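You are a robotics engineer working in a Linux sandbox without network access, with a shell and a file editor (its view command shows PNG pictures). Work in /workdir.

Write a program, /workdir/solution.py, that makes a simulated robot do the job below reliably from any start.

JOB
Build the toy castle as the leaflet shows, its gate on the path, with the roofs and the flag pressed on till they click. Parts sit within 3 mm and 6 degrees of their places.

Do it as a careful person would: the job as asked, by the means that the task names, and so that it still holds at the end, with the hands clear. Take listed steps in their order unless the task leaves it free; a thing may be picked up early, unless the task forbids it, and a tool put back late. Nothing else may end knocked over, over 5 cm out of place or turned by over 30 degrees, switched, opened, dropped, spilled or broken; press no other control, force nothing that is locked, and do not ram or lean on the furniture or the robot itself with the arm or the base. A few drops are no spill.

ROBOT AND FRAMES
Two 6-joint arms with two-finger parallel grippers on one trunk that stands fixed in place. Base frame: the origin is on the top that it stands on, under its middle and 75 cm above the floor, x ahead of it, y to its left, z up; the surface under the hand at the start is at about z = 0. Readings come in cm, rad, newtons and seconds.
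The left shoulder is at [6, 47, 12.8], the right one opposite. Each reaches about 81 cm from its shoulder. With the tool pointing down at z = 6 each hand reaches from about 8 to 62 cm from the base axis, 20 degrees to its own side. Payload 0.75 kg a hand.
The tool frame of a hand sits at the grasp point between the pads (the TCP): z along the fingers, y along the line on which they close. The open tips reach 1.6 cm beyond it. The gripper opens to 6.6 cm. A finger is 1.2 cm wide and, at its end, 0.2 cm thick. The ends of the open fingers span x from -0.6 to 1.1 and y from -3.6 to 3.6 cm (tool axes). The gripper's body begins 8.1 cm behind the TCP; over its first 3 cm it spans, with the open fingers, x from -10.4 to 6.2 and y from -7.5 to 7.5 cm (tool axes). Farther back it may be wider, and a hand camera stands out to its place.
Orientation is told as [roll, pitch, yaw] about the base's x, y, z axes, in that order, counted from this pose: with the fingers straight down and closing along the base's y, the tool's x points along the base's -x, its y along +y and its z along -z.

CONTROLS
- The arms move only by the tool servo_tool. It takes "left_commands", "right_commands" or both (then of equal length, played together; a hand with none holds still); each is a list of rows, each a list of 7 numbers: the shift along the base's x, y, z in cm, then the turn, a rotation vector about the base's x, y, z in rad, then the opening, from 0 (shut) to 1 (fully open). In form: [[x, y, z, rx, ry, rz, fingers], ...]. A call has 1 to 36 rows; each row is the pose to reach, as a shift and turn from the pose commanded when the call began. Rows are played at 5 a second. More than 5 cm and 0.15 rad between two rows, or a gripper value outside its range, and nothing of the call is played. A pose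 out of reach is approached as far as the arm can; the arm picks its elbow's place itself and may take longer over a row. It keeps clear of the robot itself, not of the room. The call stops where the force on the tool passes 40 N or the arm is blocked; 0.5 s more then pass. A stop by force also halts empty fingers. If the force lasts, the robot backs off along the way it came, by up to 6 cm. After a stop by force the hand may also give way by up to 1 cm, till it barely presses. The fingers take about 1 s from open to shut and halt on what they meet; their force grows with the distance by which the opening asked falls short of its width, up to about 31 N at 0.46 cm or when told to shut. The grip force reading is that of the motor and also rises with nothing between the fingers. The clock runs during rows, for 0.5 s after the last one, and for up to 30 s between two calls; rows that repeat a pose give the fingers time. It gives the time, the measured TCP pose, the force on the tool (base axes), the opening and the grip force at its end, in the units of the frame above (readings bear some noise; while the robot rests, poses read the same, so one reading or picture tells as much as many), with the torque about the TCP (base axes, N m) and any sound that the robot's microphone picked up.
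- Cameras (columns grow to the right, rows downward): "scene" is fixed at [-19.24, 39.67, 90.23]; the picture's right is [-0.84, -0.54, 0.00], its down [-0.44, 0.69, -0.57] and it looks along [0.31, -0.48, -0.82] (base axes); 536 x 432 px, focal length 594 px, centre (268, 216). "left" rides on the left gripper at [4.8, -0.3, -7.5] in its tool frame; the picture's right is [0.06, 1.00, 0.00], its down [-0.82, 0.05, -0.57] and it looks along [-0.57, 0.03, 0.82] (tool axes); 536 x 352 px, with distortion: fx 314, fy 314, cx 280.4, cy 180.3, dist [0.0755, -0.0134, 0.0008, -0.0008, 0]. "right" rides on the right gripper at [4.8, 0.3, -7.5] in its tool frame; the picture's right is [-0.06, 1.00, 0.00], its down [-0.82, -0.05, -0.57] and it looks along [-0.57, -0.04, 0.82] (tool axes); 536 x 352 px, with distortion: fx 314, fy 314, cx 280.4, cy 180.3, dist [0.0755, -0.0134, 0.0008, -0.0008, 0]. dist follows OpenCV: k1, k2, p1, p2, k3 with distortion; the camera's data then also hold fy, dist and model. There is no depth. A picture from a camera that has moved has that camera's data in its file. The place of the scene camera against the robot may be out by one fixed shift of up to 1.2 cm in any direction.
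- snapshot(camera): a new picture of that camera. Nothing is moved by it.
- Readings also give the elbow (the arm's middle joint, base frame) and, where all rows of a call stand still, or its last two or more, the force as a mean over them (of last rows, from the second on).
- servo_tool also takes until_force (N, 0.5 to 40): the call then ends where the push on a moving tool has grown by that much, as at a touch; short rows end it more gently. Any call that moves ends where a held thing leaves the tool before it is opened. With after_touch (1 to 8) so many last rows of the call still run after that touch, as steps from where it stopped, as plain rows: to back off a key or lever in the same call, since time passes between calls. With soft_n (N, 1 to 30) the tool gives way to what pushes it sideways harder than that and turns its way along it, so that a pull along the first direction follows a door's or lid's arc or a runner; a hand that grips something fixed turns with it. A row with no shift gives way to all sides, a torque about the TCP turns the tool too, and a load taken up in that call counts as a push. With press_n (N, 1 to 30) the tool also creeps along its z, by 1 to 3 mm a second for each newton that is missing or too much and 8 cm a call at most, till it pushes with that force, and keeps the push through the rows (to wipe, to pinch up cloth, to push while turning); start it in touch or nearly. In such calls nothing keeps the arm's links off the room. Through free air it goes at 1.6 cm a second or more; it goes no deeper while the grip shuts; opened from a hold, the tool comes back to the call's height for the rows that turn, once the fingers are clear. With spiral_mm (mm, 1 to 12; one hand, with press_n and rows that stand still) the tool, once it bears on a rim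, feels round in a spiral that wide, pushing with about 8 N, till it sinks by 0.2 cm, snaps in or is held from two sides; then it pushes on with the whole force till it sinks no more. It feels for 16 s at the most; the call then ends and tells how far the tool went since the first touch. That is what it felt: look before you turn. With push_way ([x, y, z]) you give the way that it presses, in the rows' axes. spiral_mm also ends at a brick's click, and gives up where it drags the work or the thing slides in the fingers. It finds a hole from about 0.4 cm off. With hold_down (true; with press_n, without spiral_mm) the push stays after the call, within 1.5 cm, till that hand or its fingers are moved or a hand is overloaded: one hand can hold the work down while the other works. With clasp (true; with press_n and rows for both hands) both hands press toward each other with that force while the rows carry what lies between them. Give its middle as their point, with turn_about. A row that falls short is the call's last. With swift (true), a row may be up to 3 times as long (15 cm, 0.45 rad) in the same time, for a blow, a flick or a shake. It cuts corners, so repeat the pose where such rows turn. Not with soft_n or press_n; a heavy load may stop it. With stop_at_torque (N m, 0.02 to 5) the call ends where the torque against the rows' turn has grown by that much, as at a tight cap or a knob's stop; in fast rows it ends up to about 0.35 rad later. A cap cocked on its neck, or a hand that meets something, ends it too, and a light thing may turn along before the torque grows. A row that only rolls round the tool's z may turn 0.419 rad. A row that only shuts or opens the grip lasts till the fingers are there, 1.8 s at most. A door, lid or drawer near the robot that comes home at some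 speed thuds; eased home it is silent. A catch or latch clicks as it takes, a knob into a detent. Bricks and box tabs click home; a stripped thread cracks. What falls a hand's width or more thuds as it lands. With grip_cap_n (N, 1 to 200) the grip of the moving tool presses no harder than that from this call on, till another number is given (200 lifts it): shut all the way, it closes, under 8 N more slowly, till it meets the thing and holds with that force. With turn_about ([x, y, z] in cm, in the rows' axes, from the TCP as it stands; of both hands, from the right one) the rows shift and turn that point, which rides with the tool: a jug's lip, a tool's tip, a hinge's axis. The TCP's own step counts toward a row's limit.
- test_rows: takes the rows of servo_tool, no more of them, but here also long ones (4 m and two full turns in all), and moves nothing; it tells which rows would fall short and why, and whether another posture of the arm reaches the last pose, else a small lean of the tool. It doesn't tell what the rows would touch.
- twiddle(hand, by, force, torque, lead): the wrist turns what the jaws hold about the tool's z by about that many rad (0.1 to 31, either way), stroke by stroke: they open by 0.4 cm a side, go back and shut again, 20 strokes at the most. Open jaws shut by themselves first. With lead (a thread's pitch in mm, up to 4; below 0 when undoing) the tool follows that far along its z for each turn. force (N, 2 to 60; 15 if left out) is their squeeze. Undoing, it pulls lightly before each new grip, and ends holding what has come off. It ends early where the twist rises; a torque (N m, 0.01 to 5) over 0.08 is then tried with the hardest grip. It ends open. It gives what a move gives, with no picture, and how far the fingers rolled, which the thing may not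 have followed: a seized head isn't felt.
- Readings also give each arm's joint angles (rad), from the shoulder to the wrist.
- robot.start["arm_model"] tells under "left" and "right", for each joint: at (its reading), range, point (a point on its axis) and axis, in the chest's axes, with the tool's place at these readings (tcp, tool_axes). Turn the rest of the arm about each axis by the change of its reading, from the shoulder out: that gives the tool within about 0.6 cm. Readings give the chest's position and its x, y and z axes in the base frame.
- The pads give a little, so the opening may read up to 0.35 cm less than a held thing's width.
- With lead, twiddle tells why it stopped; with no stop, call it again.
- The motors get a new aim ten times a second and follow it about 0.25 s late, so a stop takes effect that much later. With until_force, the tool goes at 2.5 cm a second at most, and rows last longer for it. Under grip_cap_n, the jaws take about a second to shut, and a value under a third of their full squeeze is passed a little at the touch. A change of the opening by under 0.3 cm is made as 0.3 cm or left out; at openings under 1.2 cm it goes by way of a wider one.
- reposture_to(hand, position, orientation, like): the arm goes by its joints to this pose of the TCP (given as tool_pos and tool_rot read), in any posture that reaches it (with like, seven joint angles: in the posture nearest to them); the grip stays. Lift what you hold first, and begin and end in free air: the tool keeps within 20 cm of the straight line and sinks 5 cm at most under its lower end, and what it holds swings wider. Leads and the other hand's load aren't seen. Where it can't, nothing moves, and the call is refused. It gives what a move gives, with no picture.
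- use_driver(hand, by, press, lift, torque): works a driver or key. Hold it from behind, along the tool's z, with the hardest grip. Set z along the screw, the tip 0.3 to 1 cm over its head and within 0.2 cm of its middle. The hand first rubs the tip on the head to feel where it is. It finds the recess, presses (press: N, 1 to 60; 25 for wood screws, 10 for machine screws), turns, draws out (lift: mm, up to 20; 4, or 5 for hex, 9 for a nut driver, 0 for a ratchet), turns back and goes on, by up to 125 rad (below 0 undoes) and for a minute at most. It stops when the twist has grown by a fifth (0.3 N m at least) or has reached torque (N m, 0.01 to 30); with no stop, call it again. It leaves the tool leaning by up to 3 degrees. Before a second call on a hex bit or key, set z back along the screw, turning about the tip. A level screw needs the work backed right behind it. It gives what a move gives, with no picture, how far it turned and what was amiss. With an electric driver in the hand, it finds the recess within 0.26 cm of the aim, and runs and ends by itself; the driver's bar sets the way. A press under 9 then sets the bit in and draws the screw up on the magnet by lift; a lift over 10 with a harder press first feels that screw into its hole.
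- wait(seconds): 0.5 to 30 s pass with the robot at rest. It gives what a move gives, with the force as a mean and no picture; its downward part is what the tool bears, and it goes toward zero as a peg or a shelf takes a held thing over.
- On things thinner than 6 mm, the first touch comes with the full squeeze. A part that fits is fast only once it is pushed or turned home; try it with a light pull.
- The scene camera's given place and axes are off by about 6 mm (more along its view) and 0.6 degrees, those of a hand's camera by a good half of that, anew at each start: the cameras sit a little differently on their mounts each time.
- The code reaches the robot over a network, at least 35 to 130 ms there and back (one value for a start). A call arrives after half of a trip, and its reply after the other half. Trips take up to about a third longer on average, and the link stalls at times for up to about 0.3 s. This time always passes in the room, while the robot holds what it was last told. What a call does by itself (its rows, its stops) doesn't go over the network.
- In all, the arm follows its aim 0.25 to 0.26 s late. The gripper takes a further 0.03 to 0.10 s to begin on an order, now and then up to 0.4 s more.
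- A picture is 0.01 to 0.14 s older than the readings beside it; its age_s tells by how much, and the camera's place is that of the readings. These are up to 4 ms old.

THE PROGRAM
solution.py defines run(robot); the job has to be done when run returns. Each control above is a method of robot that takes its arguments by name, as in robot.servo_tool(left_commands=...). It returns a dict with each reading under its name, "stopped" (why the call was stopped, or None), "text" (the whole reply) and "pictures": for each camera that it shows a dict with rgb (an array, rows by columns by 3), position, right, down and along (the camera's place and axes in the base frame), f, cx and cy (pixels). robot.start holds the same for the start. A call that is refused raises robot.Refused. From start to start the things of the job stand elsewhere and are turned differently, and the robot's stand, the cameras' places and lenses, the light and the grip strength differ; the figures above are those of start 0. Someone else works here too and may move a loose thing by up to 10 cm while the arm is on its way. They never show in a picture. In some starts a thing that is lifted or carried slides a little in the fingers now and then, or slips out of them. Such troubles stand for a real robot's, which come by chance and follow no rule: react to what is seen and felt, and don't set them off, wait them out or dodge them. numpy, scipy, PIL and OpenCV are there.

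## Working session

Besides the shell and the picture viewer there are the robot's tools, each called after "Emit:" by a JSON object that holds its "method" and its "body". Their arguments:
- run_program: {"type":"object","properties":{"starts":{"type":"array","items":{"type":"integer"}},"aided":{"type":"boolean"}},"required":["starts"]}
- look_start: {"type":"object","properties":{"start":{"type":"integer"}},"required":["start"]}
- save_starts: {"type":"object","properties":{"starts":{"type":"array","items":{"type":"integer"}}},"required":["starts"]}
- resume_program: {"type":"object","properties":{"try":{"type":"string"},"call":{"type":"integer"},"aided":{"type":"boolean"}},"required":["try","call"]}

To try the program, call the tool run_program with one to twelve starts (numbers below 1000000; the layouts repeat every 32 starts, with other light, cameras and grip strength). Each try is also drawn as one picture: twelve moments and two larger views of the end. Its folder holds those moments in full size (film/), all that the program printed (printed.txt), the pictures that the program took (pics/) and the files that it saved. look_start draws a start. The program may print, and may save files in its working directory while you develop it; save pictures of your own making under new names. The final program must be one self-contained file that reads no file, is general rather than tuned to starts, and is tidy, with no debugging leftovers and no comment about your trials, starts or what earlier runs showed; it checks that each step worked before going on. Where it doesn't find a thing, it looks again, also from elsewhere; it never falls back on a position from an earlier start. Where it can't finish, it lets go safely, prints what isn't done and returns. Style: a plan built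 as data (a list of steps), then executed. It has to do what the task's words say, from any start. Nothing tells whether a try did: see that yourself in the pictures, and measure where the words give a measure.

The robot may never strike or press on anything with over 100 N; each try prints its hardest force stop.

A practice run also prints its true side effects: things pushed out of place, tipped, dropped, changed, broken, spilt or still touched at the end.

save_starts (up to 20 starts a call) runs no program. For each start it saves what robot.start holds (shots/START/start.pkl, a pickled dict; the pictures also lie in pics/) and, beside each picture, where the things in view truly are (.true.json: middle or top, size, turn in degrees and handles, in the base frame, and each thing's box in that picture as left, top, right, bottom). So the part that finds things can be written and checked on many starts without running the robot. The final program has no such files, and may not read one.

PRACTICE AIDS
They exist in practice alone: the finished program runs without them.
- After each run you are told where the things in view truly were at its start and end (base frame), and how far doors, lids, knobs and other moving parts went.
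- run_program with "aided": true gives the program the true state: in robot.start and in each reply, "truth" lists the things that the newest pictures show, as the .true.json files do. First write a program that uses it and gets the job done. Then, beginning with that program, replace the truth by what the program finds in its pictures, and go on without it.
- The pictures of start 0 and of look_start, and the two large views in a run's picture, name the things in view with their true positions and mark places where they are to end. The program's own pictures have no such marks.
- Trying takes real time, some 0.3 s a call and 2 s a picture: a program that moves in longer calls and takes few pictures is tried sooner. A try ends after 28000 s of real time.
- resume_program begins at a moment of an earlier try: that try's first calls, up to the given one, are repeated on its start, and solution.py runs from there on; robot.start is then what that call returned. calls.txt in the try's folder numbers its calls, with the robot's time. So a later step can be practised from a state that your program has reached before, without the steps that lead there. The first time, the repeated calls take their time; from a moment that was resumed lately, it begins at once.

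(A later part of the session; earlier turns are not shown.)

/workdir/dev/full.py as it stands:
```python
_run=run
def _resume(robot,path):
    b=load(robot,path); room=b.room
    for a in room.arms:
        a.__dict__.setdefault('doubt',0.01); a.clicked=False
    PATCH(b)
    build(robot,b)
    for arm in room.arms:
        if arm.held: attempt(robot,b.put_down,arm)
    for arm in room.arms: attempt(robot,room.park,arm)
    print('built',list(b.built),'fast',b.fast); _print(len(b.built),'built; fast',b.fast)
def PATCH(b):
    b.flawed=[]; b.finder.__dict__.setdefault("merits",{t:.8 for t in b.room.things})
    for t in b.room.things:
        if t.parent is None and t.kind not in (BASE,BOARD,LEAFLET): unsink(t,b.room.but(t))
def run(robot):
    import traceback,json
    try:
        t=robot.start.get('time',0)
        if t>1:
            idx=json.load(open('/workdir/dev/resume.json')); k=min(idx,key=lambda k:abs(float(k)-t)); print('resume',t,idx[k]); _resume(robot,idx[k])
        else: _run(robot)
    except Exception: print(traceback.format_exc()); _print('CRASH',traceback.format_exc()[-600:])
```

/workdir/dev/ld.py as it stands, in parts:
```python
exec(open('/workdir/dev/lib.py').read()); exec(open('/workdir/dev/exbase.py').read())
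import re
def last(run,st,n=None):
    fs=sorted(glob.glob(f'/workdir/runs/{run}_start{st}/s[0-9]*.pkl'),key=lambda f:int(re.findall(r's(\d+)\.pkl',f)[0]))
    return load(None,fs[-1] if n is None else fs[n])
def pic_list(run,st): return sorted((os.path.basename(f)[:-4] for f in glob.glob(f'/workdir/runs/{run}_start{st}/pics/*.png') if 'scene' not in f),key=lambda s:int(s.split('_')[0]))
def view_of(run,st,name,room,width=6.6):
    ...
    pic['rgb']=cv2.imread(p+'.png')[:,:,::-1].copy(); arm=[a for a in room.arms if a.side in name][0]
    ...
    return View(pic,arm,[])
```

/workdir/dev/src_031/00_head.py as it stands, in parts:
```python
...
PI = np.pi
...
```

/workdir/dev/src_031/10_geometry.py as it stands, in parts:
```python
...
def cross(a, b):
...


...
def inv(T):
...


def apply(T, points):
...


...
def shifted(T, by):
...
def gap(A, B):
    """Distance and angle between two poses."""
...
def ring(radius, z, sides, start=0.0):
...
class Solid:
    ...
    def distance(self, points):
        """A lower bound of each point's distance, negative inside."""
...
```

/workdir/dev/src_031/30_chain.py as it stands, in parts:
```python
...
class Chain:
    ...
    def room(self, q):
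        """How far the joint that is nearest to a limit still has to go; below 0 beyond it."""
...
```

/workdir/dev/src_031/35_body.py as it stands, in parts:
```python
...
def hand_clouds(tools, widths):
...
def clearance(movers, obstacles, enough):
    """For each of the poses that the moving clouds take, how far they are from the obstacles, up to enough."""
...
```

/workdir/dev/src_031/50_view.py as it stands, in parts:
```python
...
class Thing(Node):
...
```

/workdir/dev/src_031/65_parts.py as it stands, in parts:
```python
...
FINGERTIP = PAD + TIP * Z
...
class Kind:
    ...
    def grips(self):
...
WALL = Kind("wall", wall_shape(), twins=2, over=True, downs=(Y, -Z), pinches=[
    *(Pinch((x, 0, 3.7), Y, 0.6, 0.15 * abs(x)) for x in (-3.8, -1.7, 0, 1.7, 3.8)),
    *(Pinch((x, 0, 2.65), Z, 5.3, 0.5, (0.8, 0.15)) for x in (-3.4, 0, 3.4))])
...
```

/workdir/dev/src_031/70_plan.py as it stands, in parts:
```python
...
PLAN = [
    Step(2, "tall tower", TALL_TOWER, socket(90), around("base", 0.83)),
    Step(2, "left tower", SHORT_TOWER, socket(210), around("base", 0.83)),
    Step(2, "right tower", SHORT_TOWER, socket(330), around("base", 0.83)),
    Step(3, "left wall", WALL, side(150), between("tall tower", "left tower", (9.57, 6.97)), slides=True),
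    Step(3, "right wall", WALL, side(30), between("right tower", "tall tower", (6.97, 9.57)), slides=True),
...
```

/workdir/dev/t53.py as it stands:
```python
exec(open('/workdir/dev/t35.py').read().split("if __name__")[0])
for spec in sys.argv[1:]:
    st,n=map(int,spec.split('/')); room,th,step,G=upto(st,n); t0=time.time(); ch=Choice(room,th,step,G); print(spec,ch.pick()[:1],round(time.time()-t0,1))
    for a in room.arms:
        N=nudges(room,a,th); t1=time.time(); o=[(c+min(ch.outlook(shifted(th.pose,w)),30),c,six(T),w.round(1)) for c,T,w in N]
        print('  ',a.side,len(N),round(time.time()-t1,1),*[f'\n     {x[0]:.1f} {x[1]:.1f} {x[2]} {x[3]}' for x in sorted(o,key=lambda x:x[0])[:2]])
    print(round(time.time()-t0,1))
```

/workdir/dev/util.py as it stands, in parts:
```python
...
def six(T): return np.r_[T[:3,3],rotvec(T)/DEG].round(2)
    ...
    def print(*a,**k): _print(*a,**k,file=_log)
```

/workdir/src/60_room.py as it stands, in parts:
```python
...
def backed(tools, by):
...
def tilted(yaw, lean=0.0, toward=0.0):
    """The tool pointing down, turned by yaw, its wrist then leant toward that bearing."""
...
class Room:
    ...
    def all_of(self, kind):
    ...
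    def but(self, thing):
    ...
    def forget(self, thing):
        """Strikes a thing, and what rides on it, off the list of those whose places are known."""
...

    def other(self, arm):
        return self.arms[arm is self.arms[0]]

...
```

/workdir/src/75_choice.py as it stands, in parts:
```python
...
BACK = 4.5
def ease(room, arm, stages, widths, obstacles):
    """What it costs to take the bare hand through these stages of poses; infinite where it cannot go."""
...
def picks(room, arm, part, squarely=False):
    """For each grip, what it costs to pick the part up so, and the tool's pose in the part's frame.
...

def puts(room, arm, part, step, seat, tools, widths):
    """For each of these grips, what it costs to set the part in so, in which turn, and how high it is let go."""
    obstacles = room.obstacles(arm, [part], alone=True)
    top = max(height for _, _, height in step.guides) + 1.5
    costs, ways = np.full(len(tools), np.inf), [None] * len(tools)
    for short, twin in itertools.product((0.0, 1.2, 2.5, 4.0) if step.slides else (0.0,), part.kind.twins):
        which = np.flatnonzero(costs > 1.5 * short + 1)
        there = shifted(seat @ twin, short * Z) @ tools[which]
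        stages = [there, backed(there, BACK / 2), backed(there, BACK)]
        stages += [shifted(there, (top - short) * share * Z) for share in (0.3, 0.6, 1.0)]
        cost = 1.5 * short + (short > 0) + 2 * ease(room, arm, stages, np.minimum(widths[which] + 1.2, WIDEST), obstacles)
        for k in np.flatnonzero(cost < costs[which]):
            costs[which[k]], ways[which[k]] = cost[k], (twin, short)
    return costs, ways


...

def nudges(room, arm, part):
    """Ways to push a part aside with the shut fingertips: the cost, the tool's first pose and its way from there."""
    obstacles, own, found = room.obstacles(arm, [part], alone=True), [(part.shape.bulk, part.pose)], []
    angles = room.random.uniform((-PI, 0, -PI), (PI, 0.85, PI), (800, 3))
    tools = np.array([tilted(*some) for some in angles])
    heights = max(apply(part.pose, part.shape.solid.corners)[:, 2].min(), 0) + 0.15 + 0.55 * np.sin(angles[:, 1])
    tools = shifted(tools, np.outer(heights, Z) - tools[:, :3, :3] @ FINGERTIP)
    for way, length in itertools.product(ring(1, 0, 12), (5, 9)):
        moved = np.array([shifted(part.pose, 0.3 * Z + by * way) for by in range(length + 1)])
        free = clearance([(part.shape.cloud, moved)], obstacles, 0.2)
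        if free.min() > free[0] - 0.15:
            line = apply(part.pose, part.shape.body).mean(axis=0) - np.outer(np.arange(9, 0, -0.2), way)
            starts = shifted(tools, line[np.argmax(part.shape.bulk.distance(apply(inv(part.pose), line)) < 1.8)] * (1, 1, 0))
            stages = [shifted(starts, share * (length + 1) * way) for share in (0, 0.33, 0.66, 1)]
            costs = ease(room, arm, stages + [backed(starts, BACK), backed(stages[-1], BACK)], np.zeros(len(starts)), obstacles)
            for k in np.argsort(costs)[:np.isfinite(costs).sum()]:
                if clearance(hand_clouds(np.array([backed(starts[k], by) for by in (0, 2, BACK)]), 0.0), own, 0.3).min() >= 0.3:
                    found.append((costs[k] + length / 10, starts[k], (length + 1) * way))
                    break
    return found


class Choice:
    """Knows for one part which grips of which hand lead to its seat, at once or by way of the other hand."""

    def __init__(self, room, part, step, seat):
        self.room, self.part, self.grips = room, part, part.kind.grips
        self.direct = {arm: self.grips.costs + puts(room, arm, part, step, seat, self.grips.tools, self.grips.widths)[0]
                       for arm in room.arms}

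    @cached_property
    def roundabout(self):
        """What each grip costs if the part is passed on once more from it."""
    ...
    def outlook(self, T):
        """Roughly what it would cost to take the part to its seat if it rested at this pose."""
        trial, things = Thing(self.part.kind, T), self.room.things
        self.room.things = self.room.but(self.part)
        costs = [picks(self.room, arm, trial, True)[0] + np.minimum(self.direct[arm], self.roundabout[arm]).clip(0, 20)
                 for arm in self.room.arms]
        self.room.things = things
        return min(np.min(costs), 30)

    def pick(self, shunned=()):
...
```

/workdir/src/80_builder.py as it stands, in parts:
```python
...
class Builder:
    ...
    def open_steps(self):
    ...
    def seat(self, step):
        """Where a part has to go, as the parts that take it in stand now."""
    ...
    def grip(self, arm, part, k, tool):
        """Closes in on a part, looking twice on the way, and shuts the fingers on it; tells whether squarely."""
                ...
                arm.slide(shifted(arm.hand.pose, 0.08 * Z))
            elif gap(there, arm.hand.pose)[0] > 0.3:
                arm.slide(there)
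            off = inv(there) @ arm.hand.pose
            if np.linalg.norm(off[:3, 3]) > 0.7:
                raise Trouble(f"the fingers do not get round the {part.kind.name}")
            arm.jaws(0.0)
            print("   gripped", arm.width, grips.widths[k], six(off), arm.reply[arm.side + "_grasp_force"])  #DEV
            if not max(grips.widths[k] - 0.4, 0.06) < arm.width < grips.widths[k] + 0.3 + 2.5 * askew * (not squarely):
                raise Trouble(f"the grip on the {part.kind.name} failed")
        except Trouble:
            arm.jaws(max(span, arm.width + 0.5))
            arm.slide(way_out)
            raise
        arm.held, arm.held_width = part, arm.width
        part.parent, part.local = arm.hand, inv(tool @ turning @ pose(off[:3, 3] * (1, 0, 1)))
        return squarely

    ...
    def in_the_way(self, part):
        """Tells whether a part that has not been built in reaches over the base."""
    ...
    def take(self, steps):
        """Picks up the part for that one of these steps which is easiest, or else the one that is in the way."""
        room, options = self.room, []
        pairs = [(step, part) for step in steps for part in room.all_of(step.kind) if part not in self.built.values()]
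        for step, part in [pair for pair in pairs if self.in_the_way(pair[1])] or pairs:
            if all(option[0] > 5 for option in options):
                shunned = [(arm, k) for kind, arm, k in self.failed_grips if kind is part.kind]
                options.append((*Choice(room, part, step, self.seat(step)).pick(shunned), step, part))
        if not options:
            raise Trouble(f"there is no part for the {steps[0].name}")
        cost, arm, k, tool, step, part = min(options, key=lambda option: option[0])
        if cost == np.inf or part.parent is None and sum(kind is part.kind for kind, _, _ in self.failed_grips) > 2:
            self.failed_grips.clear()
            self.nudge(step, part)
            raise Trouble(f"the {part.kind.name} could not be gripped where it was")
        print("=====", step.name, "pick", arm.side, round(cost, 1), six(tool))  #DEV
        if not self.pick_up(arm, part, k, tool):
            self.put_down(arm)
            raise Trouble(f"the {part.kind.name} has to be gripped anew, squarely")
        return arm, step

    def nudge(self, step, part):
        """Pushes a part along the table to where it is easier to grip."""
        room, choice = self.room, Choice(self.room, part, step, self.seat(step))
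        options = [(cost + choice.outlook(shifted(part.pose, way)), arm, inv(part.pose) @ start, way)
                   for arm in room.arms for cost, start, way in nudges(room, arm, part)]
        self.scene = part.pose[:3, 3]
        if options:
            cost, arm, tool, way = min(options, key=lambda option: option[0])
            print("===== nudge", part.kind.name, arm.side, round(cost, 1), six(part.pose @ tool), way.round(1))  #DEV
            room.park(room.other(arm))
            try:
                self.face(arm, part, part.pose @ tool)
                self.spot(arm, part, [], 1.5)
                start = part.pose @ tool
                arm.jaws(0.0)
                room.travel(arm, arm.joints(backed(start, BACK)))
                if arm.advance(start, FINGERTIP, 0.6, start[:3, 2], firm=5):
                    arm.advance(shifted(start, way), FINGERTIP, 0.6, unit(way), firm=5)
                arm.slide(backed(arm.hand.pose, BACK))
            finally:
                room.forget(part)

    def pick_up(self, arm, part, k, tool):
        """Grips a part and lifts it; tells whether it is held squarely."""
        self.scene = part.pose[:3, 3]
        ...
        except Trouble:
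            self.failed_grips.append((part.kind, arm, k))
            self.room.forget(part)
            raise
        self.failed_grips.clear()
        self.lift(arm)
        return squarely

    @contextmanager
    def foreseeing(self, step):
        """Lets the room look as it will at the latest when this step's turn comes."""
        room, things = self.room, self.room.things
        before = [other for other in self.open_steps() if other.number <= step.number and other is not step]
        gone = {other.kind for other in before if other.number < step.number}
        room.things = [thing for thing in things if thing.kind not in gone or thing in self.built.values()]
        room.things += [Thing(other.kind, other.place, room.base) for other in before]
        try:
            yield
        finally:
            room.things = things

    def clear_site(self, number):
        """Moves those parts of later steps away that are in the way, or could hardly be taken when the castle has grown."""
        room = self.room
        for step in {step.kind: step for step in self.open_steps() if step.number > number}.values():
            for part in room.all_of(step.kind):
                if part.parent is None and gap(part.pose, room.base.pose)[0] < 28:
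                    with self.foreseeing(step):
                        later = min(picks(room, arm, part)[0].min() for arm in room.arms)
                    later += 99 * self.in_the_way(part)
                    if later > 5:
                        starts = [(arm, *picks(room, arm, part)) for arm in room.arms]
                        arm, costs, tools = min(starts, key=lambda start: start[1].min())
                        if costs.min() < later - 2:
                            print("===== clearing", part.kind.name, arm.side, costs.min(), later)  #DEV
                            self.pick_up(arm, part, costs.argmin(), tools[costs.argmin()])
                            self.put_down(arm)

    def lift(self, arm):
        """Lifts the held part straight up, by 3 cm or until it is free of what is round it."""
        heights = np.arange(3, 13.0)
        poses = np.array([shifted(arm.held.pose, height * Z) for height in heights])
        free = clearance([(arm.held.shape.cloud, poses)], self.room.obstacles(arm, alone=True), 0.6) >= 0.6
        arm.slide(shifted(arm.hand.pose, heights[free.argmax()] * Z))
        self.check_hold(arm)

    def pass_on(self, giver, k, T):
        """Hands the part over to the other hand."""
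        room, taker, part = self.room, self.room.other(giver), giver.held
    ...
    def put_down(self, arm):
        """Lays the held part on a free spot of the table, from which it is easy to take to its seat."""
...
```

```bash
cd /workdir && python3 - <<'EOF'
p='src/75_choice.py'; s=open(p).read()
old=s[s.index("def nudges("):s.index("class Choice")]
new='''def nudges(room, arm, part, count=1000):
    """Ways to push a part aside with the shut fingertips: the cost, the tool's first pose and its way from there."""
    obstacles, own, found = room.obstacles(arm, [part], alone=True), [(part.shape.bulk, part.pose)], []
    angles = room.random.uniform((-PI, 0, -PI), (PI, 0.85, PI), (count, 3))
    asides = room.random.laplace(0, 0.2 * part.shape.solid.radius, count)
    tools = np.array([tilted(*some) for some in angles])
    heights = max(apply(part.pose, part.shape.solid.corners)[:, 2].min(), 0) + 0.15 + 0.55 * np.sin(angles[:, 1])
    tools = shifted(tools, np.outer(heights, Z) - tools[:, :3, :3] @ FINGERTIP)
    for way, length in itertools.product(ring(1, 0, 12), (5, 9)):
        moved = np.array([shifted(part.pose, 0.3 * Z + by * way) for by in range(length + 1)])
        free = clearance([(part.shape.cloud, moved)], obstacles, 0.2)
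        if free.min() > free[0] - 0.15:
            lines = np.outer(asides, cross(way, Z))[:, None] - np.outer(np.arange(9, 0, -0.2), way)
            lines += apply(part.pose, part.shape.body).mean(axis=0)
            apart = part.shape.bulk.distance(apply(inv(part.pose), lines.reshape(-1, 3))).reshape(count, -1)
            starts = shifted(tools, lines[range(count), np.argmax(apart < 1.5, axis=1)] * (1, 1, 0))
            stages = [shifted(starts, share * (length + 1) * way) for share in (0, 0.33, 0.66, 1)]
            costs = ease(room, arm, stages + [backed(starts, BACK), backed(stages[-1], BACK)], np.zeros(count), obstacles)
            costs += np.where(apart.min(axis=1) < 0.2, np.abs(asides), np.inf)
            for k in np.argsort(costs)[:np.isfinite(costs).sum()]:
                if clearance(hand_clouds(np.array([backed(starts[k], by) for by in (0, 2, BACK)]), 0.0), own, 0.3).min() >= 0.3:
                    found.append((costs[k] + length / 10, starts[k], (length + 1) * way))
                    break
    return found


'''
s=s.replace(old,new); open(p,'w').write(s)
p='src/80_builder.py'; s=open(p).read()
s=s.replace('''            if not max(grips.widths[k] - 0.4, 0.06) < arm.width < grips.widths[k] + 0.3 + 2.5 * askew * (not squarely):
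''','''            slack = 0.0 if squarely else 2.5 * askew
            if not max(grips.widths[k] - 0.4 - slack, 0.06) < arm.width < grips.widths[k] + 0.3 + slack:
''')
open(p,'w').write(s)
EOF
cat > dev/t71.py <<'EOF'
exec(open('/workdir/dev/ld.py').read())
b=last('039',198); room=b.room
step=b.open_steps()[0]
part=[p for p in room.all_of(WALL) if b.in_the_way(p)][0]
for a in room.arms:
    t0=time.time(); N=nudges(room,a,part); print(a.side,round(time.time()-t0,1))
    for c,T,w in N: print(round(c,1),six(T),w.round(1))
EOF
python3 dev/t71.py 2>&1 | cut -c1-200; grep -l "===== nudge" runs/03*/log.txt runs/02[7-9]*/log.txt; python3 dev/t53.py 13/5 16/5 30/10 2>&1 | cut -c1-150
```

```text
left 0.1
right 0.1
runs/034_start188/log.txt
13/5 (np.float64(4.494999999999992),) 2.0
   left 0 0.0
   right 4 0.1 
     6.4 1.3 [ 41.95 -17.6    1.82 165.43   1.35   5.19] [-0. -6.  0.] 
     6.8 1.3 [ 42.12 -31.1    1.79 177.15  -6.56  -3.93] [0. 6. 0.]
3.5
16/5 (np.float64(7.253931260312058),) 1.8
   left 0 0.0
   right 5 0.0 
     24.9 2.3 [   7.99   -6.81    1.85 -145.43   42.8    55.52] [-3.  -5.2  0. ] 
     25.4 2.8 [   7.99   -6.81    1.85 -145.43   42.8    55.52] [-5.  -8.7  0. ]
2.5
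30/10 (np.float64(13.147573026288397),) 2.6
   left 0 0.0
   right 16 0.2 
     22.3 1.4 [  10.2   -34.44    1.8   -32.64 -162.18   19.66] [3.  5.2 0. ] 
     22.3 1.4 [  11.18  -34.78    1.8   -32.64 -162.18   19.66] [0. 6. 0.]
5.0
```

```bash
cd /workdir && sed -i 's/itertools.product(ring(1, 0, 12), (5, 9))/itertools.product(ring(1, 0, 12), (2, 5, 9))/' src/75_choice.py && cat >> dev/t71.py <<'EOF'
ch=Choice(room,part,step,b.seat(step))
for a in room.arms:
    for c,T,w in nudges(room,a,part,5000): print(a.side,round(c,1),six(T),w.round(1),ch.outlook(shifted(part.pose,w)))
EOF
python3 dev/t71.py 2>&1 | cut -c1-200
```

```text
left 0.2
right 0.8
1.2 [  29.93  -17.73    3.18 -145.12   72.29  -13.92] [-1.5  2.6  0. ]
4.4 [ 30.95 -17.86   3.24 -81.43 152.49  24.11] [-2.6  1.5  0. ]
right 1.1 [ 30.85 -18.13   3.26 -50.61 157.85  26.33] [-1.5  2.6  0. ] 30
right 4.9 [ 30.82 -18.06   3.27 -32.46 155.18  26.48] [-2.6  1.5  0. ] 30
```

```bash
cd /workdir && python3 - <<'EOF'
p='src/75_choice.py'; s=open(p).read()
old=s[s.index("def nudges("):s.index("class Choice")]
o=open('dev/src_031/75_choice.py').read(); new=o[o.index("def nudges("):o.index("class Choice")]
s=s.replace(old,new)
s=s.replace('''        trial, things = Thing(self.part.kind, T), self.room.things
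        self.room.things = self.room.but(self.part)
        costs = [picks(self.room, arm, trial, True)[0] + np.minimum(self.direct[arm], self.roundabout[arm]).clip(0, 20)
                 for arm in self.room.arms]
        self.room.things = things
        return min(np.min(costs), 30)
''','''        room, trial = self.room, Thing(self.part.kind, T)
        then = [np.minimum(self.direct[arm], self.roundabout[arm]).clip(0, 20) for arm in room.arms]
        with room.supposing(room.but(self.part)):
            return min(np.min(np.add([picks(room, arm, trial, True)[0] for arm in room.arms], then)), 30)
''')
s=s.replace('''def puts(''','''def easiest_pick(room, part):
    """The cost, the arm, the grip's number and the tool's pose of the easiest way to pick a part up."""
    arm, costs, tools = min(((arm, *picks(room, arm, part)) for arm in room.arms), key=lambda some: some[1].min())
    return costs.min(), arm, costs.argmin(), tools[costs.argmin()]


def puts(''')
open(p,'w').write(s)
p='src/60_room.py'; s=open(p).read()
s=s.replace('''    def other(self, arm):''','''    @contextmanager
    def supposing(self, things):
        """Lets the room hold these things for a while."""
        things, self.things = self.things, things
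        try:
            yield
        finally:
            self.things = things

    def other(self, arm):''')
open(p,'w').write(s)
p='src/80_builder.py'; s=open(p).read()
old=s[s.index("    @contextmanager\n    def foreseeing"):s.index("    def lift(self")]
new='''    def foreseeing(self, step):
        """Lets the room look as it will at the latest when this step's turn comes."""
        room = self.room
        before = [other for other in self.open_steps() if other.number <= step.number and other is not step]
        gone = {other.kind for other in before if other.number < step.number}
        staying = [thing for thing in room.things if thing.kind not in gone or thing in self.built.values()]
        return room.supposing(staying + [Thing(other.kind, other.place, room.base) for other in before])

    def clear_site(self, number):
        """Moves those parts of later steps away that are in the way, or could hardly be taken when the castle has grown."""
        room = self.room
        for step in {step.kind: step for step in self.open_steps() if step.number > number}.values():
            for part in room.all_of(step.kind):
                if part.parent is None and gap(part.pose, room.base.pose)[0] < 28:
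                    with self.foreseeing(step):
                        later = np.inf if self.in_the_way(part) else easiest_pick(room, part)[0]
                    if later > 5:
                        cost, arm, k, tool = easiest_pick(room, part)
                        if cost < later - 2:
                            print("===== clearing", part.kind.name, arm.side, cost, later)  #DEV
                            self.pick_up(arm, part, k, tool)
                            self.put_down(arm)

    def make_room(self, part):
        """Takes one of the parts built in last out again, if that frees a part that is hemmed in on the base."""
        room, options = self.room, []
        done = [step for step in PLAN if step.name in self.built]
        for step in done:
            if step.number == done[-1].number and not step.clicks:
                cost, *start = easiest_pick(room, self.built[step.name])
                with room.supposing(room.but(self.built[step.name])):
                    options.append((cost + easiest_pick(room, part)[0], step.name, *start))
        cost, name, arm, k, tool = min(options, key=lambda option: option[0], default=[np.inf] * 5)
        print("===== making room", cost, name)  #DEV
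        if cost < np.inf:
            self.pick_up(arm, self.built.pop(name), k, tool)
            self.put_down(arm)

'''
s=s.replace(old,new)
s=s.replace('''            self.nudge(step, part)
            raise''','''            if not self.nudge(step, part) and self.in_the_way(part):
                self.make_room(part)
            raise''')
s=s.replace('''        """Pushes a part along the table to where it is easier to grip."""''','''        """Pushes a part along the table to where it is easier to grip; tells whether there was a way to."""''')
s=s.replace('''            finally:
                room.forget(part)

''','''            finally:
                room.forget(part)
        return bool(options)

''')
open(p,'w').write(s)
EOF
cat > dev/t71.py <<'EOF'
exec(open('/workdir/dev/ld.py').read())
b=last('039',198); room=b.room
part=[p for p in room.all_of(WALL) if b.in_the_way(p)][0]
for n in ('tall tower','left tower','right tower'):
    with room.supposing(room.but(b.built[n])): r=easiest_pick(room,part)
    print(n,easiest_pick(room,b.built[n])[0],r[0],r[1].side,six(r[3]))
EOF
python3 dev/t71.py 2>&1 | cut -c1-200;  dev/mk.sh dev/full.py && python3 dev/rs.py 039/198/3
```

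```text
tall tower 2.0193945352022522e-05 inf left [ -4.05   0.     4.5  180.     0.     0.  ]
left tower 0.06832751789857004 5.969648239154387 right [ -0.24  -1.45   2.6  -89.68  -8.7   -8.58]
right tower 1.686021780240919e-05 7.096577789470201 right [ -3.16  -1.45   2.74 -22.57 115.25 115.33]
039_start198 ['435', '623.5', 's', 'servo_tool'] 623.5
```

Emit:
{"method": "resume_program", "body": {"try": "039_start198", "call": 435}}

```text
start 198: the program ran to its end; ended at 1533 s after 790 calls; force stops 0; side effects: none; picture: runs/040_start198/film.png
truly, at the start (base frame, cm): castle base middle [27.3, -10.2, 0.7], turned -4.0 degrees; short tower middle [26.5, 6.0, 3.9], turned -135.0 degrees; short tower middle [48.5, 25.4, 3.9], turned 106.0 degrees; tall tower middle [33.5, 23.4, 5.2], turned 32.0 degrees; castle wall middle [26.8, -29.1, 3.6], turned -91.0 degrees; castle wall middle [31.8, -29.2, 3.6], turned -91.0 degrees; gate wall middle [11.9, -28.4, 2.9], turned 31.0 degrees; portcullis middle [35.5, -39.7, 4.6], turned -91.0 degrees; tower roof middle [39.1, 33.7, 2.5], turned -18.0 degrees; tower roof middle [21.8, 16.9, 2.5], turned -168.0 degrees; tower roof middle [10.1, 19.3, 2.5], turned -14.0 degrees; toy flag middle [23.6, -51.6, 0.4], turned 98.0 degrees; slotted board middle [31.8, -33.1, 1.2], turned -91.0 degrees; leaflet middle [54.0, -12.3, 13.3], turned -93.0 degrees
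truly, at the end (base frame, cm): castle base middle [28.1, -8.3, 0.7], turned -6.0 degrees; short tower middle [21.1, -13.2, 4.4], turned 24.0 degrees; short tower middle [34.0, -14.6, 4.4], turned 144.0 degrees; tall tower middle [28.8, -2.7, 5.7], turned -96.0 degrees; castle wall middle [31.3, -8.7, 4.0], turned 114.0 degrees; castle wall middle [24.9, -7.9, 4.0], turned -127.0 degrees; gate wall middle [27.5, -13.9, 4.2], turned -7.0 degrees; portcullis middle [27.5, -13.8, 5.0], turned 173.0 degrees; tower roof middle [34.0, -14.6, 10.2], turned -156.0 degrees; tower roof middle [21.1, -13.2, 10.2], turned -155.0 degrees; tower roof middle [28.8, -2.7, 12.8], turned 25.0 degrees; toy flag middle [28.6, -3.9, 17.2], turned -97.0 degrees; slotted board middle [31.4, -33.2, 1.2], turned -91.0 degrees
12 built; fast ['left roof', 'right roof', 'red roof', 'flag']
```

```bash
cd /workdir && cat src/45_colour.py src/50_view.py src/55_calibration.py; python3 -c "import pyflakes" 
```

```text
# ---------------------------------------------------------------- colours
# A tint is told against the table's, as log(red / green) and log(blue / green). It runs from one
# such pair to another with some spread, and between two logs of brightness. Shade deepens a tint.

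TINTS = [
    ("table", (0.0, 0.01), (0.01, -0.015), 0.017, (-0.9, 0.5)),
    ("grey", (0.02, -0.085), (0.10, -0.10), 0.022, (-1.3, 0.3)),
    ("grey", (0.08, -0.16), (0.03, -0.28), 0.03, (-2.1, -0.8)),
    ("green", (-0.27, -0.48), (-0.46, -0.8), 0.07, (-1.8, 0.1)),
    ("tan", (0.14, -0.28), (0.29, -0.58), 0.035, (-1.5, 0.4)),
    ("tan", (0.16, -0.55), (0.24, -0.78), 0.04, (-2.0, -0.9)),
    ("brown", (0.31, -0.26), (0.38, -0.42), 0.03, (-1.5, 0.0)),
    ("dark", (0.44, -0.11), (0.57, -0.15), 0.05, (-2.0, -0.7)),
    ("red", (0.75, -0.09), (1.35, -0.22), 0.09, (-1.7, 0.1)),
    ("yellow", (0.27, -0.8), (0.45, -1.7), 0.09, (-1.2, 0.3)),
    ("black", (0.02, -0.02), (0.14, -0.1), 0.05, (-5.0, -1.5)),
]


def colour_bits(rgb, white):
    """For each pixel, one bit for each of the tints that it may be."""
    soft = cv2.GaussianBlur(rgb.astype(np.float32), (0, 0), 0.9) + 1
    red, green, blue = cv2.split(np.log(soft / np.float32(white)))
    a, b, light, noise = red - green, blue - green, (red + green + blue) / 3, (1.2 / soft[..., 1]) ** 2
    costs = []
    for _, (a0, b0), (a1, b1), spread, (dim, bright) in TINTS:
        along = np.clip(((a - a0) * (a1 - a0) + (b - b0) * (b1 - b0)) / ((a1 - a0) ** 2 + (b1 - b0) ** 2), 0, 1)
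        off = ((a - a0 - along * (a1 - a0)) ** 2 + (b - b0 - along * (b1 - b0)) ** 2) / (spread ** 2 + noise)
        costs.append(off + ((light - np.clip(light, dim, bright)) / 0.15) ** 2)
    limit = np.minimum(np.min(costs, axis=0) + 2, 14)
    return sum((cost < limit).astype(np.uint16) << k for k, cost in enumerate(costs))


# ---------------------------------------------------------------- pictures

def camera_pose(picture):
    return squared(frame(picture["position"], picture["right"], picture["down"], picture["along"]))


def trust(shift, turn, T=np.eye(4)):
    """The weight of a pose that is known to these spreads, told in a frame in which it stands at T."""
    weights = 1 / np.r_[np.broadcast_to(shift, 3), np.broadcast_to(turn, 3)] ** 2
    return adjoint(T).T @ np.diag(weights) @ adjoint(T)


class Thing(Node):
    def __init__(self, kind, local, parent=None):
        super().__init__(local, parent)
        self.kind, self.shape = kind, kind.shape


class Lens:
    """A camera's picture geometry, once the picture is freed of distortion."""

    def __init__(self, picture):
        self.f, self.centre = picture["f"], np.array([picture["cx"], picture["cy"]]) - 0.5
        self.size = np.array(picture["rgb"].shape[1::-1])
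        given, plain = (np.array([[self.f, 0, self.centre[0]], [0, fy, self.centre[1]], [0, 0, 1]])
                        for fy in (picture.get("fy", self.f), self.f))
        self.maps = cv2.initUndistortRectifyMap(given, np.array(picture.get("dist", np.zeros(5))), None, plain,
                                                tuple(self.size), cv2.CV_32FC1)
        self.filled = cv2.remap(np.ones(self.size[::-1], np.uint8), *self.maps, cv2.INTER_NEAREST)

    def project(self, points):
        """Pixels of points that are told in the camera's frame."""
        return points[..., :2] / np.maximum(points[..., 2:], 0.3) * self.f + self.centre

    def indices(self, pixels):
        return tuple(np.clip(pixels[..., k] + 0.5, 0, self.size[k] - 1).astype(np.intp) for k in (0, 1))

    def pick(self, image, pixels):
        u, v = self.indices(pixels)
        return image[v, u]

    def silhouette(self, solids):
        """A mask of these solids, whose poses are told in the camera's frame."""
        mask = np.zeros(self.size[::-1], np.uint8)
        for corners in (apply(T, piece) for solid, T in solids for piece in solid.pieces):
            if corners[:, 2].max() > 0.6:
                corners = clipped(corners, -Z, -0.5) if corners[:, 2].min() < 0.5 else corners
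                cv2.fillConvexPoly(mask, cv2.convexHull(np.round(self.project(corners)).astype(np.int32)), 1)
        return mask

    def past_fingers(self, eye, width):
        """A mask of the pixels that the hand's own fingers leave free."""
        fingers = self.silhouette([(solid, inv(eye) @ T) for solid, T in gripper(width)[:2]])
        return cv2.erode(self.filled & ~fingers, np.ones((9, 9), np.uint8), borderValue=0)


class Sight:
    """What a hand's camera has in view from one pose of the hand."""

    def __init__(self, arm, hand, valid, screens):
        self.arm, self.hand, self.valid, self.screens = arm, hand, valid, screens
        self.lens, self.camera = arm.lens, Node(arm.eye, hand)

    def shows(self, pixels):
        return self.lens.pick(self.valid, pixels) > 0

    def pixels(self, points):
        return self.lens.project(apply(inv(self.camera.pose), points))

    def rays(self, pixels):
        flat = (np.asarray(pixels, float) - self.lens.centre) / self.lens.f
        return unit(np.concatenate([flat, np.ones_like(flat[..., :1])], axis=-1)) @ self.camera.pose[:3, :3].T

    def unhidden(self, points, screens):
        """Tells for points in the room whether the camera sees them past these solids."""
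        camera = self.camera.pose
        seen = apply(inv(camera), points)
        free = (seen[:, 2] > 1) & self.shows(self.lens.project(seen))
        for solid, T in self.screens + screens:
            back = inv(T)
            free[free] = ~solid.hides(apply(back, camera[:3, 3]), apply(back, points[free]), 0.0)
        return free

    def coverage(self, points, screens, reach):
        """For points on the table, how well a part standing there would be seen, from 0 to 1."""
        plain = np.mean([self.unhidden(points + step, screens) for step in (2.5 * X, 2.5 * Y, 6 * Z, -1.8 * (X + Y))], axis=0)
        return plain ** 3 * np.minimum(reach / np.linalg.norm(points - self.camera.pose[:3, 3], axis=1), 1) ** 4

    def visible(self, shape, T, screens=(), pitch=4.0):
        """Which edge points of a shape at this pose are to be seen, about so many pixels apart."""
        eye = apply(inv(T), self.camera.pose[:3, 3])
        toward = unit(eye - shape.points)
        one, other = (toward * shape.one).sum(1), (toward * shape.other).sum(1)
        keep = (np.maximum(one, other) > 0) & (~shape.rounded | (one * other < 0))
        keep &= np.abs((toward * shape.ways).sum(1)) < 0.98
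        apart = shape.spacing * self.lens.f / np.linalg.norm(eye - shape.solid.middle)
        keep &= np.arange(len(keep)) % max(1, int(pitch / apart + 0.5)) == 0
        keep[keep] = self.unhidden(apply(T, shape.points[keep]), list(screens))
        keep[keep] = ~shape.solid.hides(eye, shape.points[keep])
        return np.flatnonzero(keep)

    def edges(self, shape, T, which):
        """The points in the camera's frame, their pixels, the edges' outward normals in the picture,
        and which of them are outline."""
        T = inv(self.camera.pose) @ T
        points = apply(T, shape.points[which])
        ways, one, other = (vectors[which] @ T[:3, :3].T for vectors in (shape.ways, shape.one, shape.other))
        out = cross(points, ways)
        out *= np.where((out * (one + other)).sum(1, keepdims=True) < 0, -1, 1)
        outline = (points * one).sum(1) * (points * other).sum(1) < 0
        return points, self.lens.project(points), unit(out[:, :2]), outline

    def slopes(self, thing, points, normals, nodes):
        """How far a thing's edges move across themselves in the picture when these nodes move."""
        depth = points[:, 2:]
        slope = np.hstack([normals, -(normals * points[:, :2]).sum(1, keepdims=True) / depth]) * self.lens.f / depth
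        rows = np.zeros((len(points), len(nodes), 6))
        for sign, end in ((1, thing), (-1, self.camera)):
            for node in end.lineage():
                if node in nodes:
                    T = inv(node.pose) @ self.camera.pose
                    push = sign * slope @ T[:3, :3].T
                    rows[:, nodes.index(node)] += np.hstack([push, cross(apply(T, points), push)])
        return rows.reshape(len(points), -1)


class View(Sight):
    """A picture of a hand's camera."""

    def __init__(self, picture, arm, screens):
        super().__init__(arm, arm.hand, arm.lens.past_fingers(arm.eye, arm.width), screens)
        self.q, self.tints = arm.q, {}
        self.rgb = cv2.remap(picture["rgb"], *self.lens.maps, cv2.INTER_CUBIC, borderMode=cv2.BORDER_REPLICATE)

    def renew(self):
        """Takes up the arm's latest calibration."""
        self.hand.local, self.camera.local = self.arm.tool(self.q), self.arm.eye

    @cached_property
    def smooth(self):
        return cv2.GaussianBlur(self.rgb.astype(np.float32), (0, 0), 0.6)

    @cached_property
    def grain(self):
        return max(1.5, float(np.median(np.linalg.norm(self.smooth[::4, 2::4] - self.smooth[::4, :-2:4], axis=2))))

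    @cached_property
    def bits(self):
        return colour_bits(self.rgb, self.arm.white)

    def tinted(self, *colours):
        """A mask of the pixels that may have one of these colours."""
        return (self.bits & sum(1 << k for k, tint in enumerate(TINTS) if tint[0] in colours) > 0).astype(np.uint8)

    def away_from(self, colour):
        """For each pixel, how many pixels off the nearest one of this colour is."""
        if colour not in self.tints:
            self.tints[colour] = np.minimum(cv2.distanceTransform(1 - self.tinted(colour), cv2.DIST_L2, 3), 255).astype(np.uint8)
        return self.tints[colour]

    def nearest_edge(self, pixels, normals, outline, colour, blur):
        """How far along each normal the likeliest edge of a thing of this colour lies, and its weight."""
        reach = int(2.5 * blur + 3)
        steps = np.arange(-reach, reach + 1.0)
        across = pixels[:, None] + steps[:, None] * normals[:, None]
        profile = 0
        for aside in (-1.5, 0, 1.5):
            at = (across + aside * (normals[:, None, ::-1] * (1, -1))).astype(np.float32)
            profile = profile + cv2.remap(self.smooth, at, None, cv2.INTER_LINEAR, borderMode=cv2.BORDER_REPLICATE) / 3
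        slope = np.linalg.norm(profile[:, 2:] - profile[:, :-2], axis=2)
        before, peak, after = slope[:, :-2], slope[:, 1:-1], slope[:, 2:]
        off = steps[2:-2] + np.clip(0.5 * (before - after) / np.minimum(before - 2 * peak + after, -1e-6), -0.5, 0.5)
        peak = peak * (peak >= before) * (peak > after) * (peak > 1.7 * self.grain) * self.shows(across[:, 2:-2])
        away = self.lens.pick(self.away_from(colour), across)
        inner, outer = away[:, :-4], away[:, 4:]
        own = np.array([1.0, 0.6, 0.15, 0.03])[np.minimum(np.where(outline[:, None], inner, np.minimum(inner, outer)), 3)]
        merit = np.minimum(peak, 40) ** 0.5 * own * (1 - 0.5 * (outer == 0) * outline[:, None])
        best = (merit * np.exp(-0.3 * (off / blur) ** 2)).argmax(axis=1)[:, None]
        off, peak, own = (np.take_along_axis(values, best, 1)[:, 0] for values in (off, peak, own))
        return off, np.minimum(peak / 24, 1) * own

    def agreement(self, thing, things):
        """In how many cells of the picture the thing's edges are found, and in how many they should be."""
        which = self.visible(thing.shape, thing.pose, solids_of(things, thing), 1.0)
        if len(which) == 0:
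            return np.zeros(2)
        _, pixels, normals, outline = self.edges(thing.shape, thing.pose, which)
        off, strength = self.nearest_edge(pixels, normals, outline, thing.shape.colour, 0.8)
        cells, crowd = np.unique(np.round(pixels / 3) @ (1, 1000), return_inverse=True, return_counts=True)[1:]
        return np.array([(np.minimum(4 * strength, 1) * (np.abs(off) < 1.3) / crowd[cells]).sum(), len(crowd)])

    def darkness(self, thing, things):
        """For each of a thing's marks that is in plain view, how much darker it is than the face beside it."""
        marks = thing.pose @ thing.shape.marks
        facing = (unit(self.camera.pose[:3, 3] - marks[:, :3, 3]) * marks[:, :3, 0]).sum(1) > 0.35
        points = marks[facing, None, :3, 3] + np.array([[-0.8], [0.8], [-0.2], [0], [0.2]]) * marks[facing, None, :3, 1]
        points = points[self.unhidden(points.reshape(-1, 3), solids_of(things, thing)).reshape(-1, 5).all(axis=1)]
        light = self.lens.pick(self.smooth, self.pixels(points)).sum(axis=-1) + 1
        return 1 - light[:, 2:].min(axis=1) / light[:, :2].mean(axis=1)

    def covered(self, solids):
        """A mask of the pixels in which these solids of the room lie."""
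        back = inv(self.camera.pose)
        return self.lens.silhouette([(solid, back @ T) for solid, T in solids])

    def open_toward(self, point, things):
        """A mask of the pixels in which none of these things can hide what is about this point."""
        eye = self.camera.pose[:3, 3]
        nearer = [thing for thing in things if thing.shape.hides and np.linalg.norm(
            apply(thing.pose, thing.shape.solid.middle) - eye) < np.linalg.norm(point - eye) + 1]
        return self.valid & ~self.covered(self.screens + [(thing.shape.bulk, thing.pose) for thing in nearer])

    def scan(self, shape, T, shifts, free, slack):
        """For a shape shifted from this pose by each of these shifts: how many points of its body have its
        colour and how many are in free pixels; then the same for points just outside that lack it."""
        there, moves = inv(self.camera.pose) @ T, (shifts @ self.camera.pose[:3, :3])[:, None]
        pixel = np.linalg.norm(apply(there, shape.solid.middle)) / self.lens.f
        halo = shape.halo(inv(there)[:3, 3], 1.2 * slack + 2 * pixel)
        body, halo = (self.lens.indices(self.lens.project(apply(there, points) + moves))[::-1]
                      for points in (shape.body, halo))
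        away = self.away_from(shape.colour)
        near = np.clip(1 - away[body] / (1 + 2 * slack / pixel), 0, 1)
        return np.array([near * free[body], free[body]]).sum(2), np.array([(away[halo] > 0) * free[halo], free[halo]]).sum(2)


def lattice(reach, step):
    """Level shifts within a circle."""
    line = np.arange(-int(reach / step), int(reach / step) + 1) * step
    shifts = np.array([(x, y, 0) for x in line for y in line])
    return shifts[np.linalg.norm(shifts, axis=1) <= reach]


def solids_of(things, but=None):
    return [(thing.shape.solid, thing.pose) for thing in things if thing is not but]


def turned_about(T, point, turn):
    """The pose turned by this rotation vector about a point of the room."""
    return shifted(pose(turn=turn) @ shifted(T, -point), point)


def seek(views, shape, poses, shifts, things, slack, each=1):
    """Each of these poses with so many distinct shifts at which the shape covers its colour best, and how well.

    The best comes first.
    """
    point = apply(poses[0], shape.solid.middle)
    masks, found = [view.open_toward(point, things) for view in views], []
    for T in poses:
        counts = np.sum([view.scan(shape, T, shifts, free, slack) for view, free in zip(views, masks)], axis=0)
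        scores = np.prod([good / (seen + 0.05 * seen.max() + 2) for good, seen in counts], axis=0)
        for _ in range(each):
            best = scores.argmax()
            found.append((scores[best], shifted(T, shifts[best])))
            scores[np.linalg.norm(shifts - shifts[best], axis=1) < 0.55] = 0
    return sorted(found, key=lambda entry: -entry[0])


def motion(thing, point, nodes):
    """How a point of the room that rides on the thing moves when these nodes move."""
    rows = np.zeros((3, len(nodes), 6))
    for node in thing.lineage():
        if node in nodes:
            rows[:, nodes.index(node)] = adjoint(shifted(node.pose, -point))[:3]
    return rows.reshape(3, -1)


def fit(pairs, loose, things=(), blurs=(3, 2, 1.4, 1, 0.7)):
    """Moves the loose nodes, each held by its weight, until each pair's thing lies on the edges of its view.

    Gives the weight with which the nodes are then known.
    """
    nodes = list(loose)
    began = [inv(node.local) for node in nodes]
    prior = block_diag(*loose.values())
    for stage, blur in enumerate(blurs):
        if stage % 2 == 0:
            seen = [view.visible(thing.shape, thing.pose, solids_of(things, thing)) for view, thing in pairs]
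        for _ in range(2):
            weight = prior.copy()
            pull = -prior @ np.concatenate([twist(T @ node.local) for T, node in zip(began, nodes)])
            for (view, thing), which in zip(pairs, seen):
                if len(which) < 4:
                    continue
                points, pixels, normals, outline = view.edges(thing.shape, thing.pose, which)
                off, strength = view.nearest_edge(pixels, normals, outline, thing.shape.colour, blur)
                rows = view.slopes(thing, points, normals, nodes)
                share = strength / (1 + (off / blur) ** 2) ** 2 / (2 * blur ** 2)
                weight += rows.T @ (rows * share[:, None])
                pull += rows.T @ (share * off)
            for node, step in zip(nodes, np.linalg.solve(weight, pull).reshape(-1, 6)):
                node.local = node.local @ untwist(step)
    return weight


def edge_share(views, some, things):
    """The share of some things' edges that the views show where they are thought to be."""
    hits, count = sum(view.agreement(thing, things) for view in views for thing in some)
    return hits / (count + 10)


def fit_from(starts, views, some, weigh, things, blurs):
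    """Fits some things as they stand and from other starts, and keeps the outcome that the views bear out best.

    Each start gives poses for some of the loose nodes; weigh gives the loose nodes with their weights.
    """
    pairs, began, outcomes = list(itertools.product(views, some)), {node: node.local for node in weigh()}, []
    for start in [{}, *starts]:
        for node, local in began.items():
            node.local = local
        for node, T in start.items():
            node.put(T, node.parent)
        fit(pairs, weigh(), things, blurs)
        score = sum(view.agreement(thing, things) for view, thing in pairs) @ (1.0, -0.6)
        outcomes.append((score + 8 * (not start), [node.local for node in began]))
    for node, local in zip(began, max(outcomes, key=lambda outcome: outcome[0])[1]):
        node.local = local


# ---------------------------------------------------------------- calibration

JOINT_SPREAD, EYE_SPREAD = [0.04] * 6, [0.3, 0.3, 0.5] + [0.006] * 3
STANCE = trust(0.025, 0.002)


@dataclass
class Sighting:
    """Where a camera saw the base, and how well."""
    arm: object
    q: np.ndarray
    seen: np.ndarray
    weight: np.ndarray


def calibrate(arms, base, sightings):
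    """Finds the joints' zeros, the cameras' mounts and the base's pose that agree best with the sightings."""
    spread = np.array([5.0, 5.0, 0.3] + (JOINT_SPREAD + EYE_SPREAD) * len(arms))
    first = placed(*base.local[:2, 3], 0, yaw_of(base.local))
    scales = []
    for s in sightings:
        carry = adjoint(inv(s.arm.eye @ s.seen))
        scales.append(np.linalg.inv(np.linalg.cholesky(np.linalg.inv(s.weight) + carry @ np.linalg.inv(STANCE) @ carry.T)))

    def misfits(x):
        values = x * spread
        base.local = first @ placed(values[0], values[1], 0, values[2])
        for arm, own in zip(arms, values[3:].reshape(len(arms), -1)):
            arm.offsets, arm.eye = own[:6], arm.mount @ untwist(own[6:])
        back = inv(base.local)
        return np.array([scale @ twist(back @ s.arm.tool(s.q) @ s.arm.eye @ s.seen) for s, scale in zip(sightings, scales)])

    def residuals(x):
        off = misfits(x)
        return np.r_[(off / (1 + (off ** 2).sum(1, keepdims=True) / 40) ** 0.4).ravel(), x]

    now = np.r_[0, 0, 0, np.ravel([np.r_[a.offsets, twist(inv(a.mount) @ a.eye)] for a in arms])]
    off = misfits(least_squares(residuals, now / spread, method="lm", max_nfev=12 * len(spread)).x)
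    for arm in arms:
        arm.stand(arm.q)
    return np.linalg.norm(off, axis=1)Traceback (most recent call last):
  File "<string>", line 1, in <module>
    import pyflakes
ModuleNotFoundError: No module named 'pyflakes'
```

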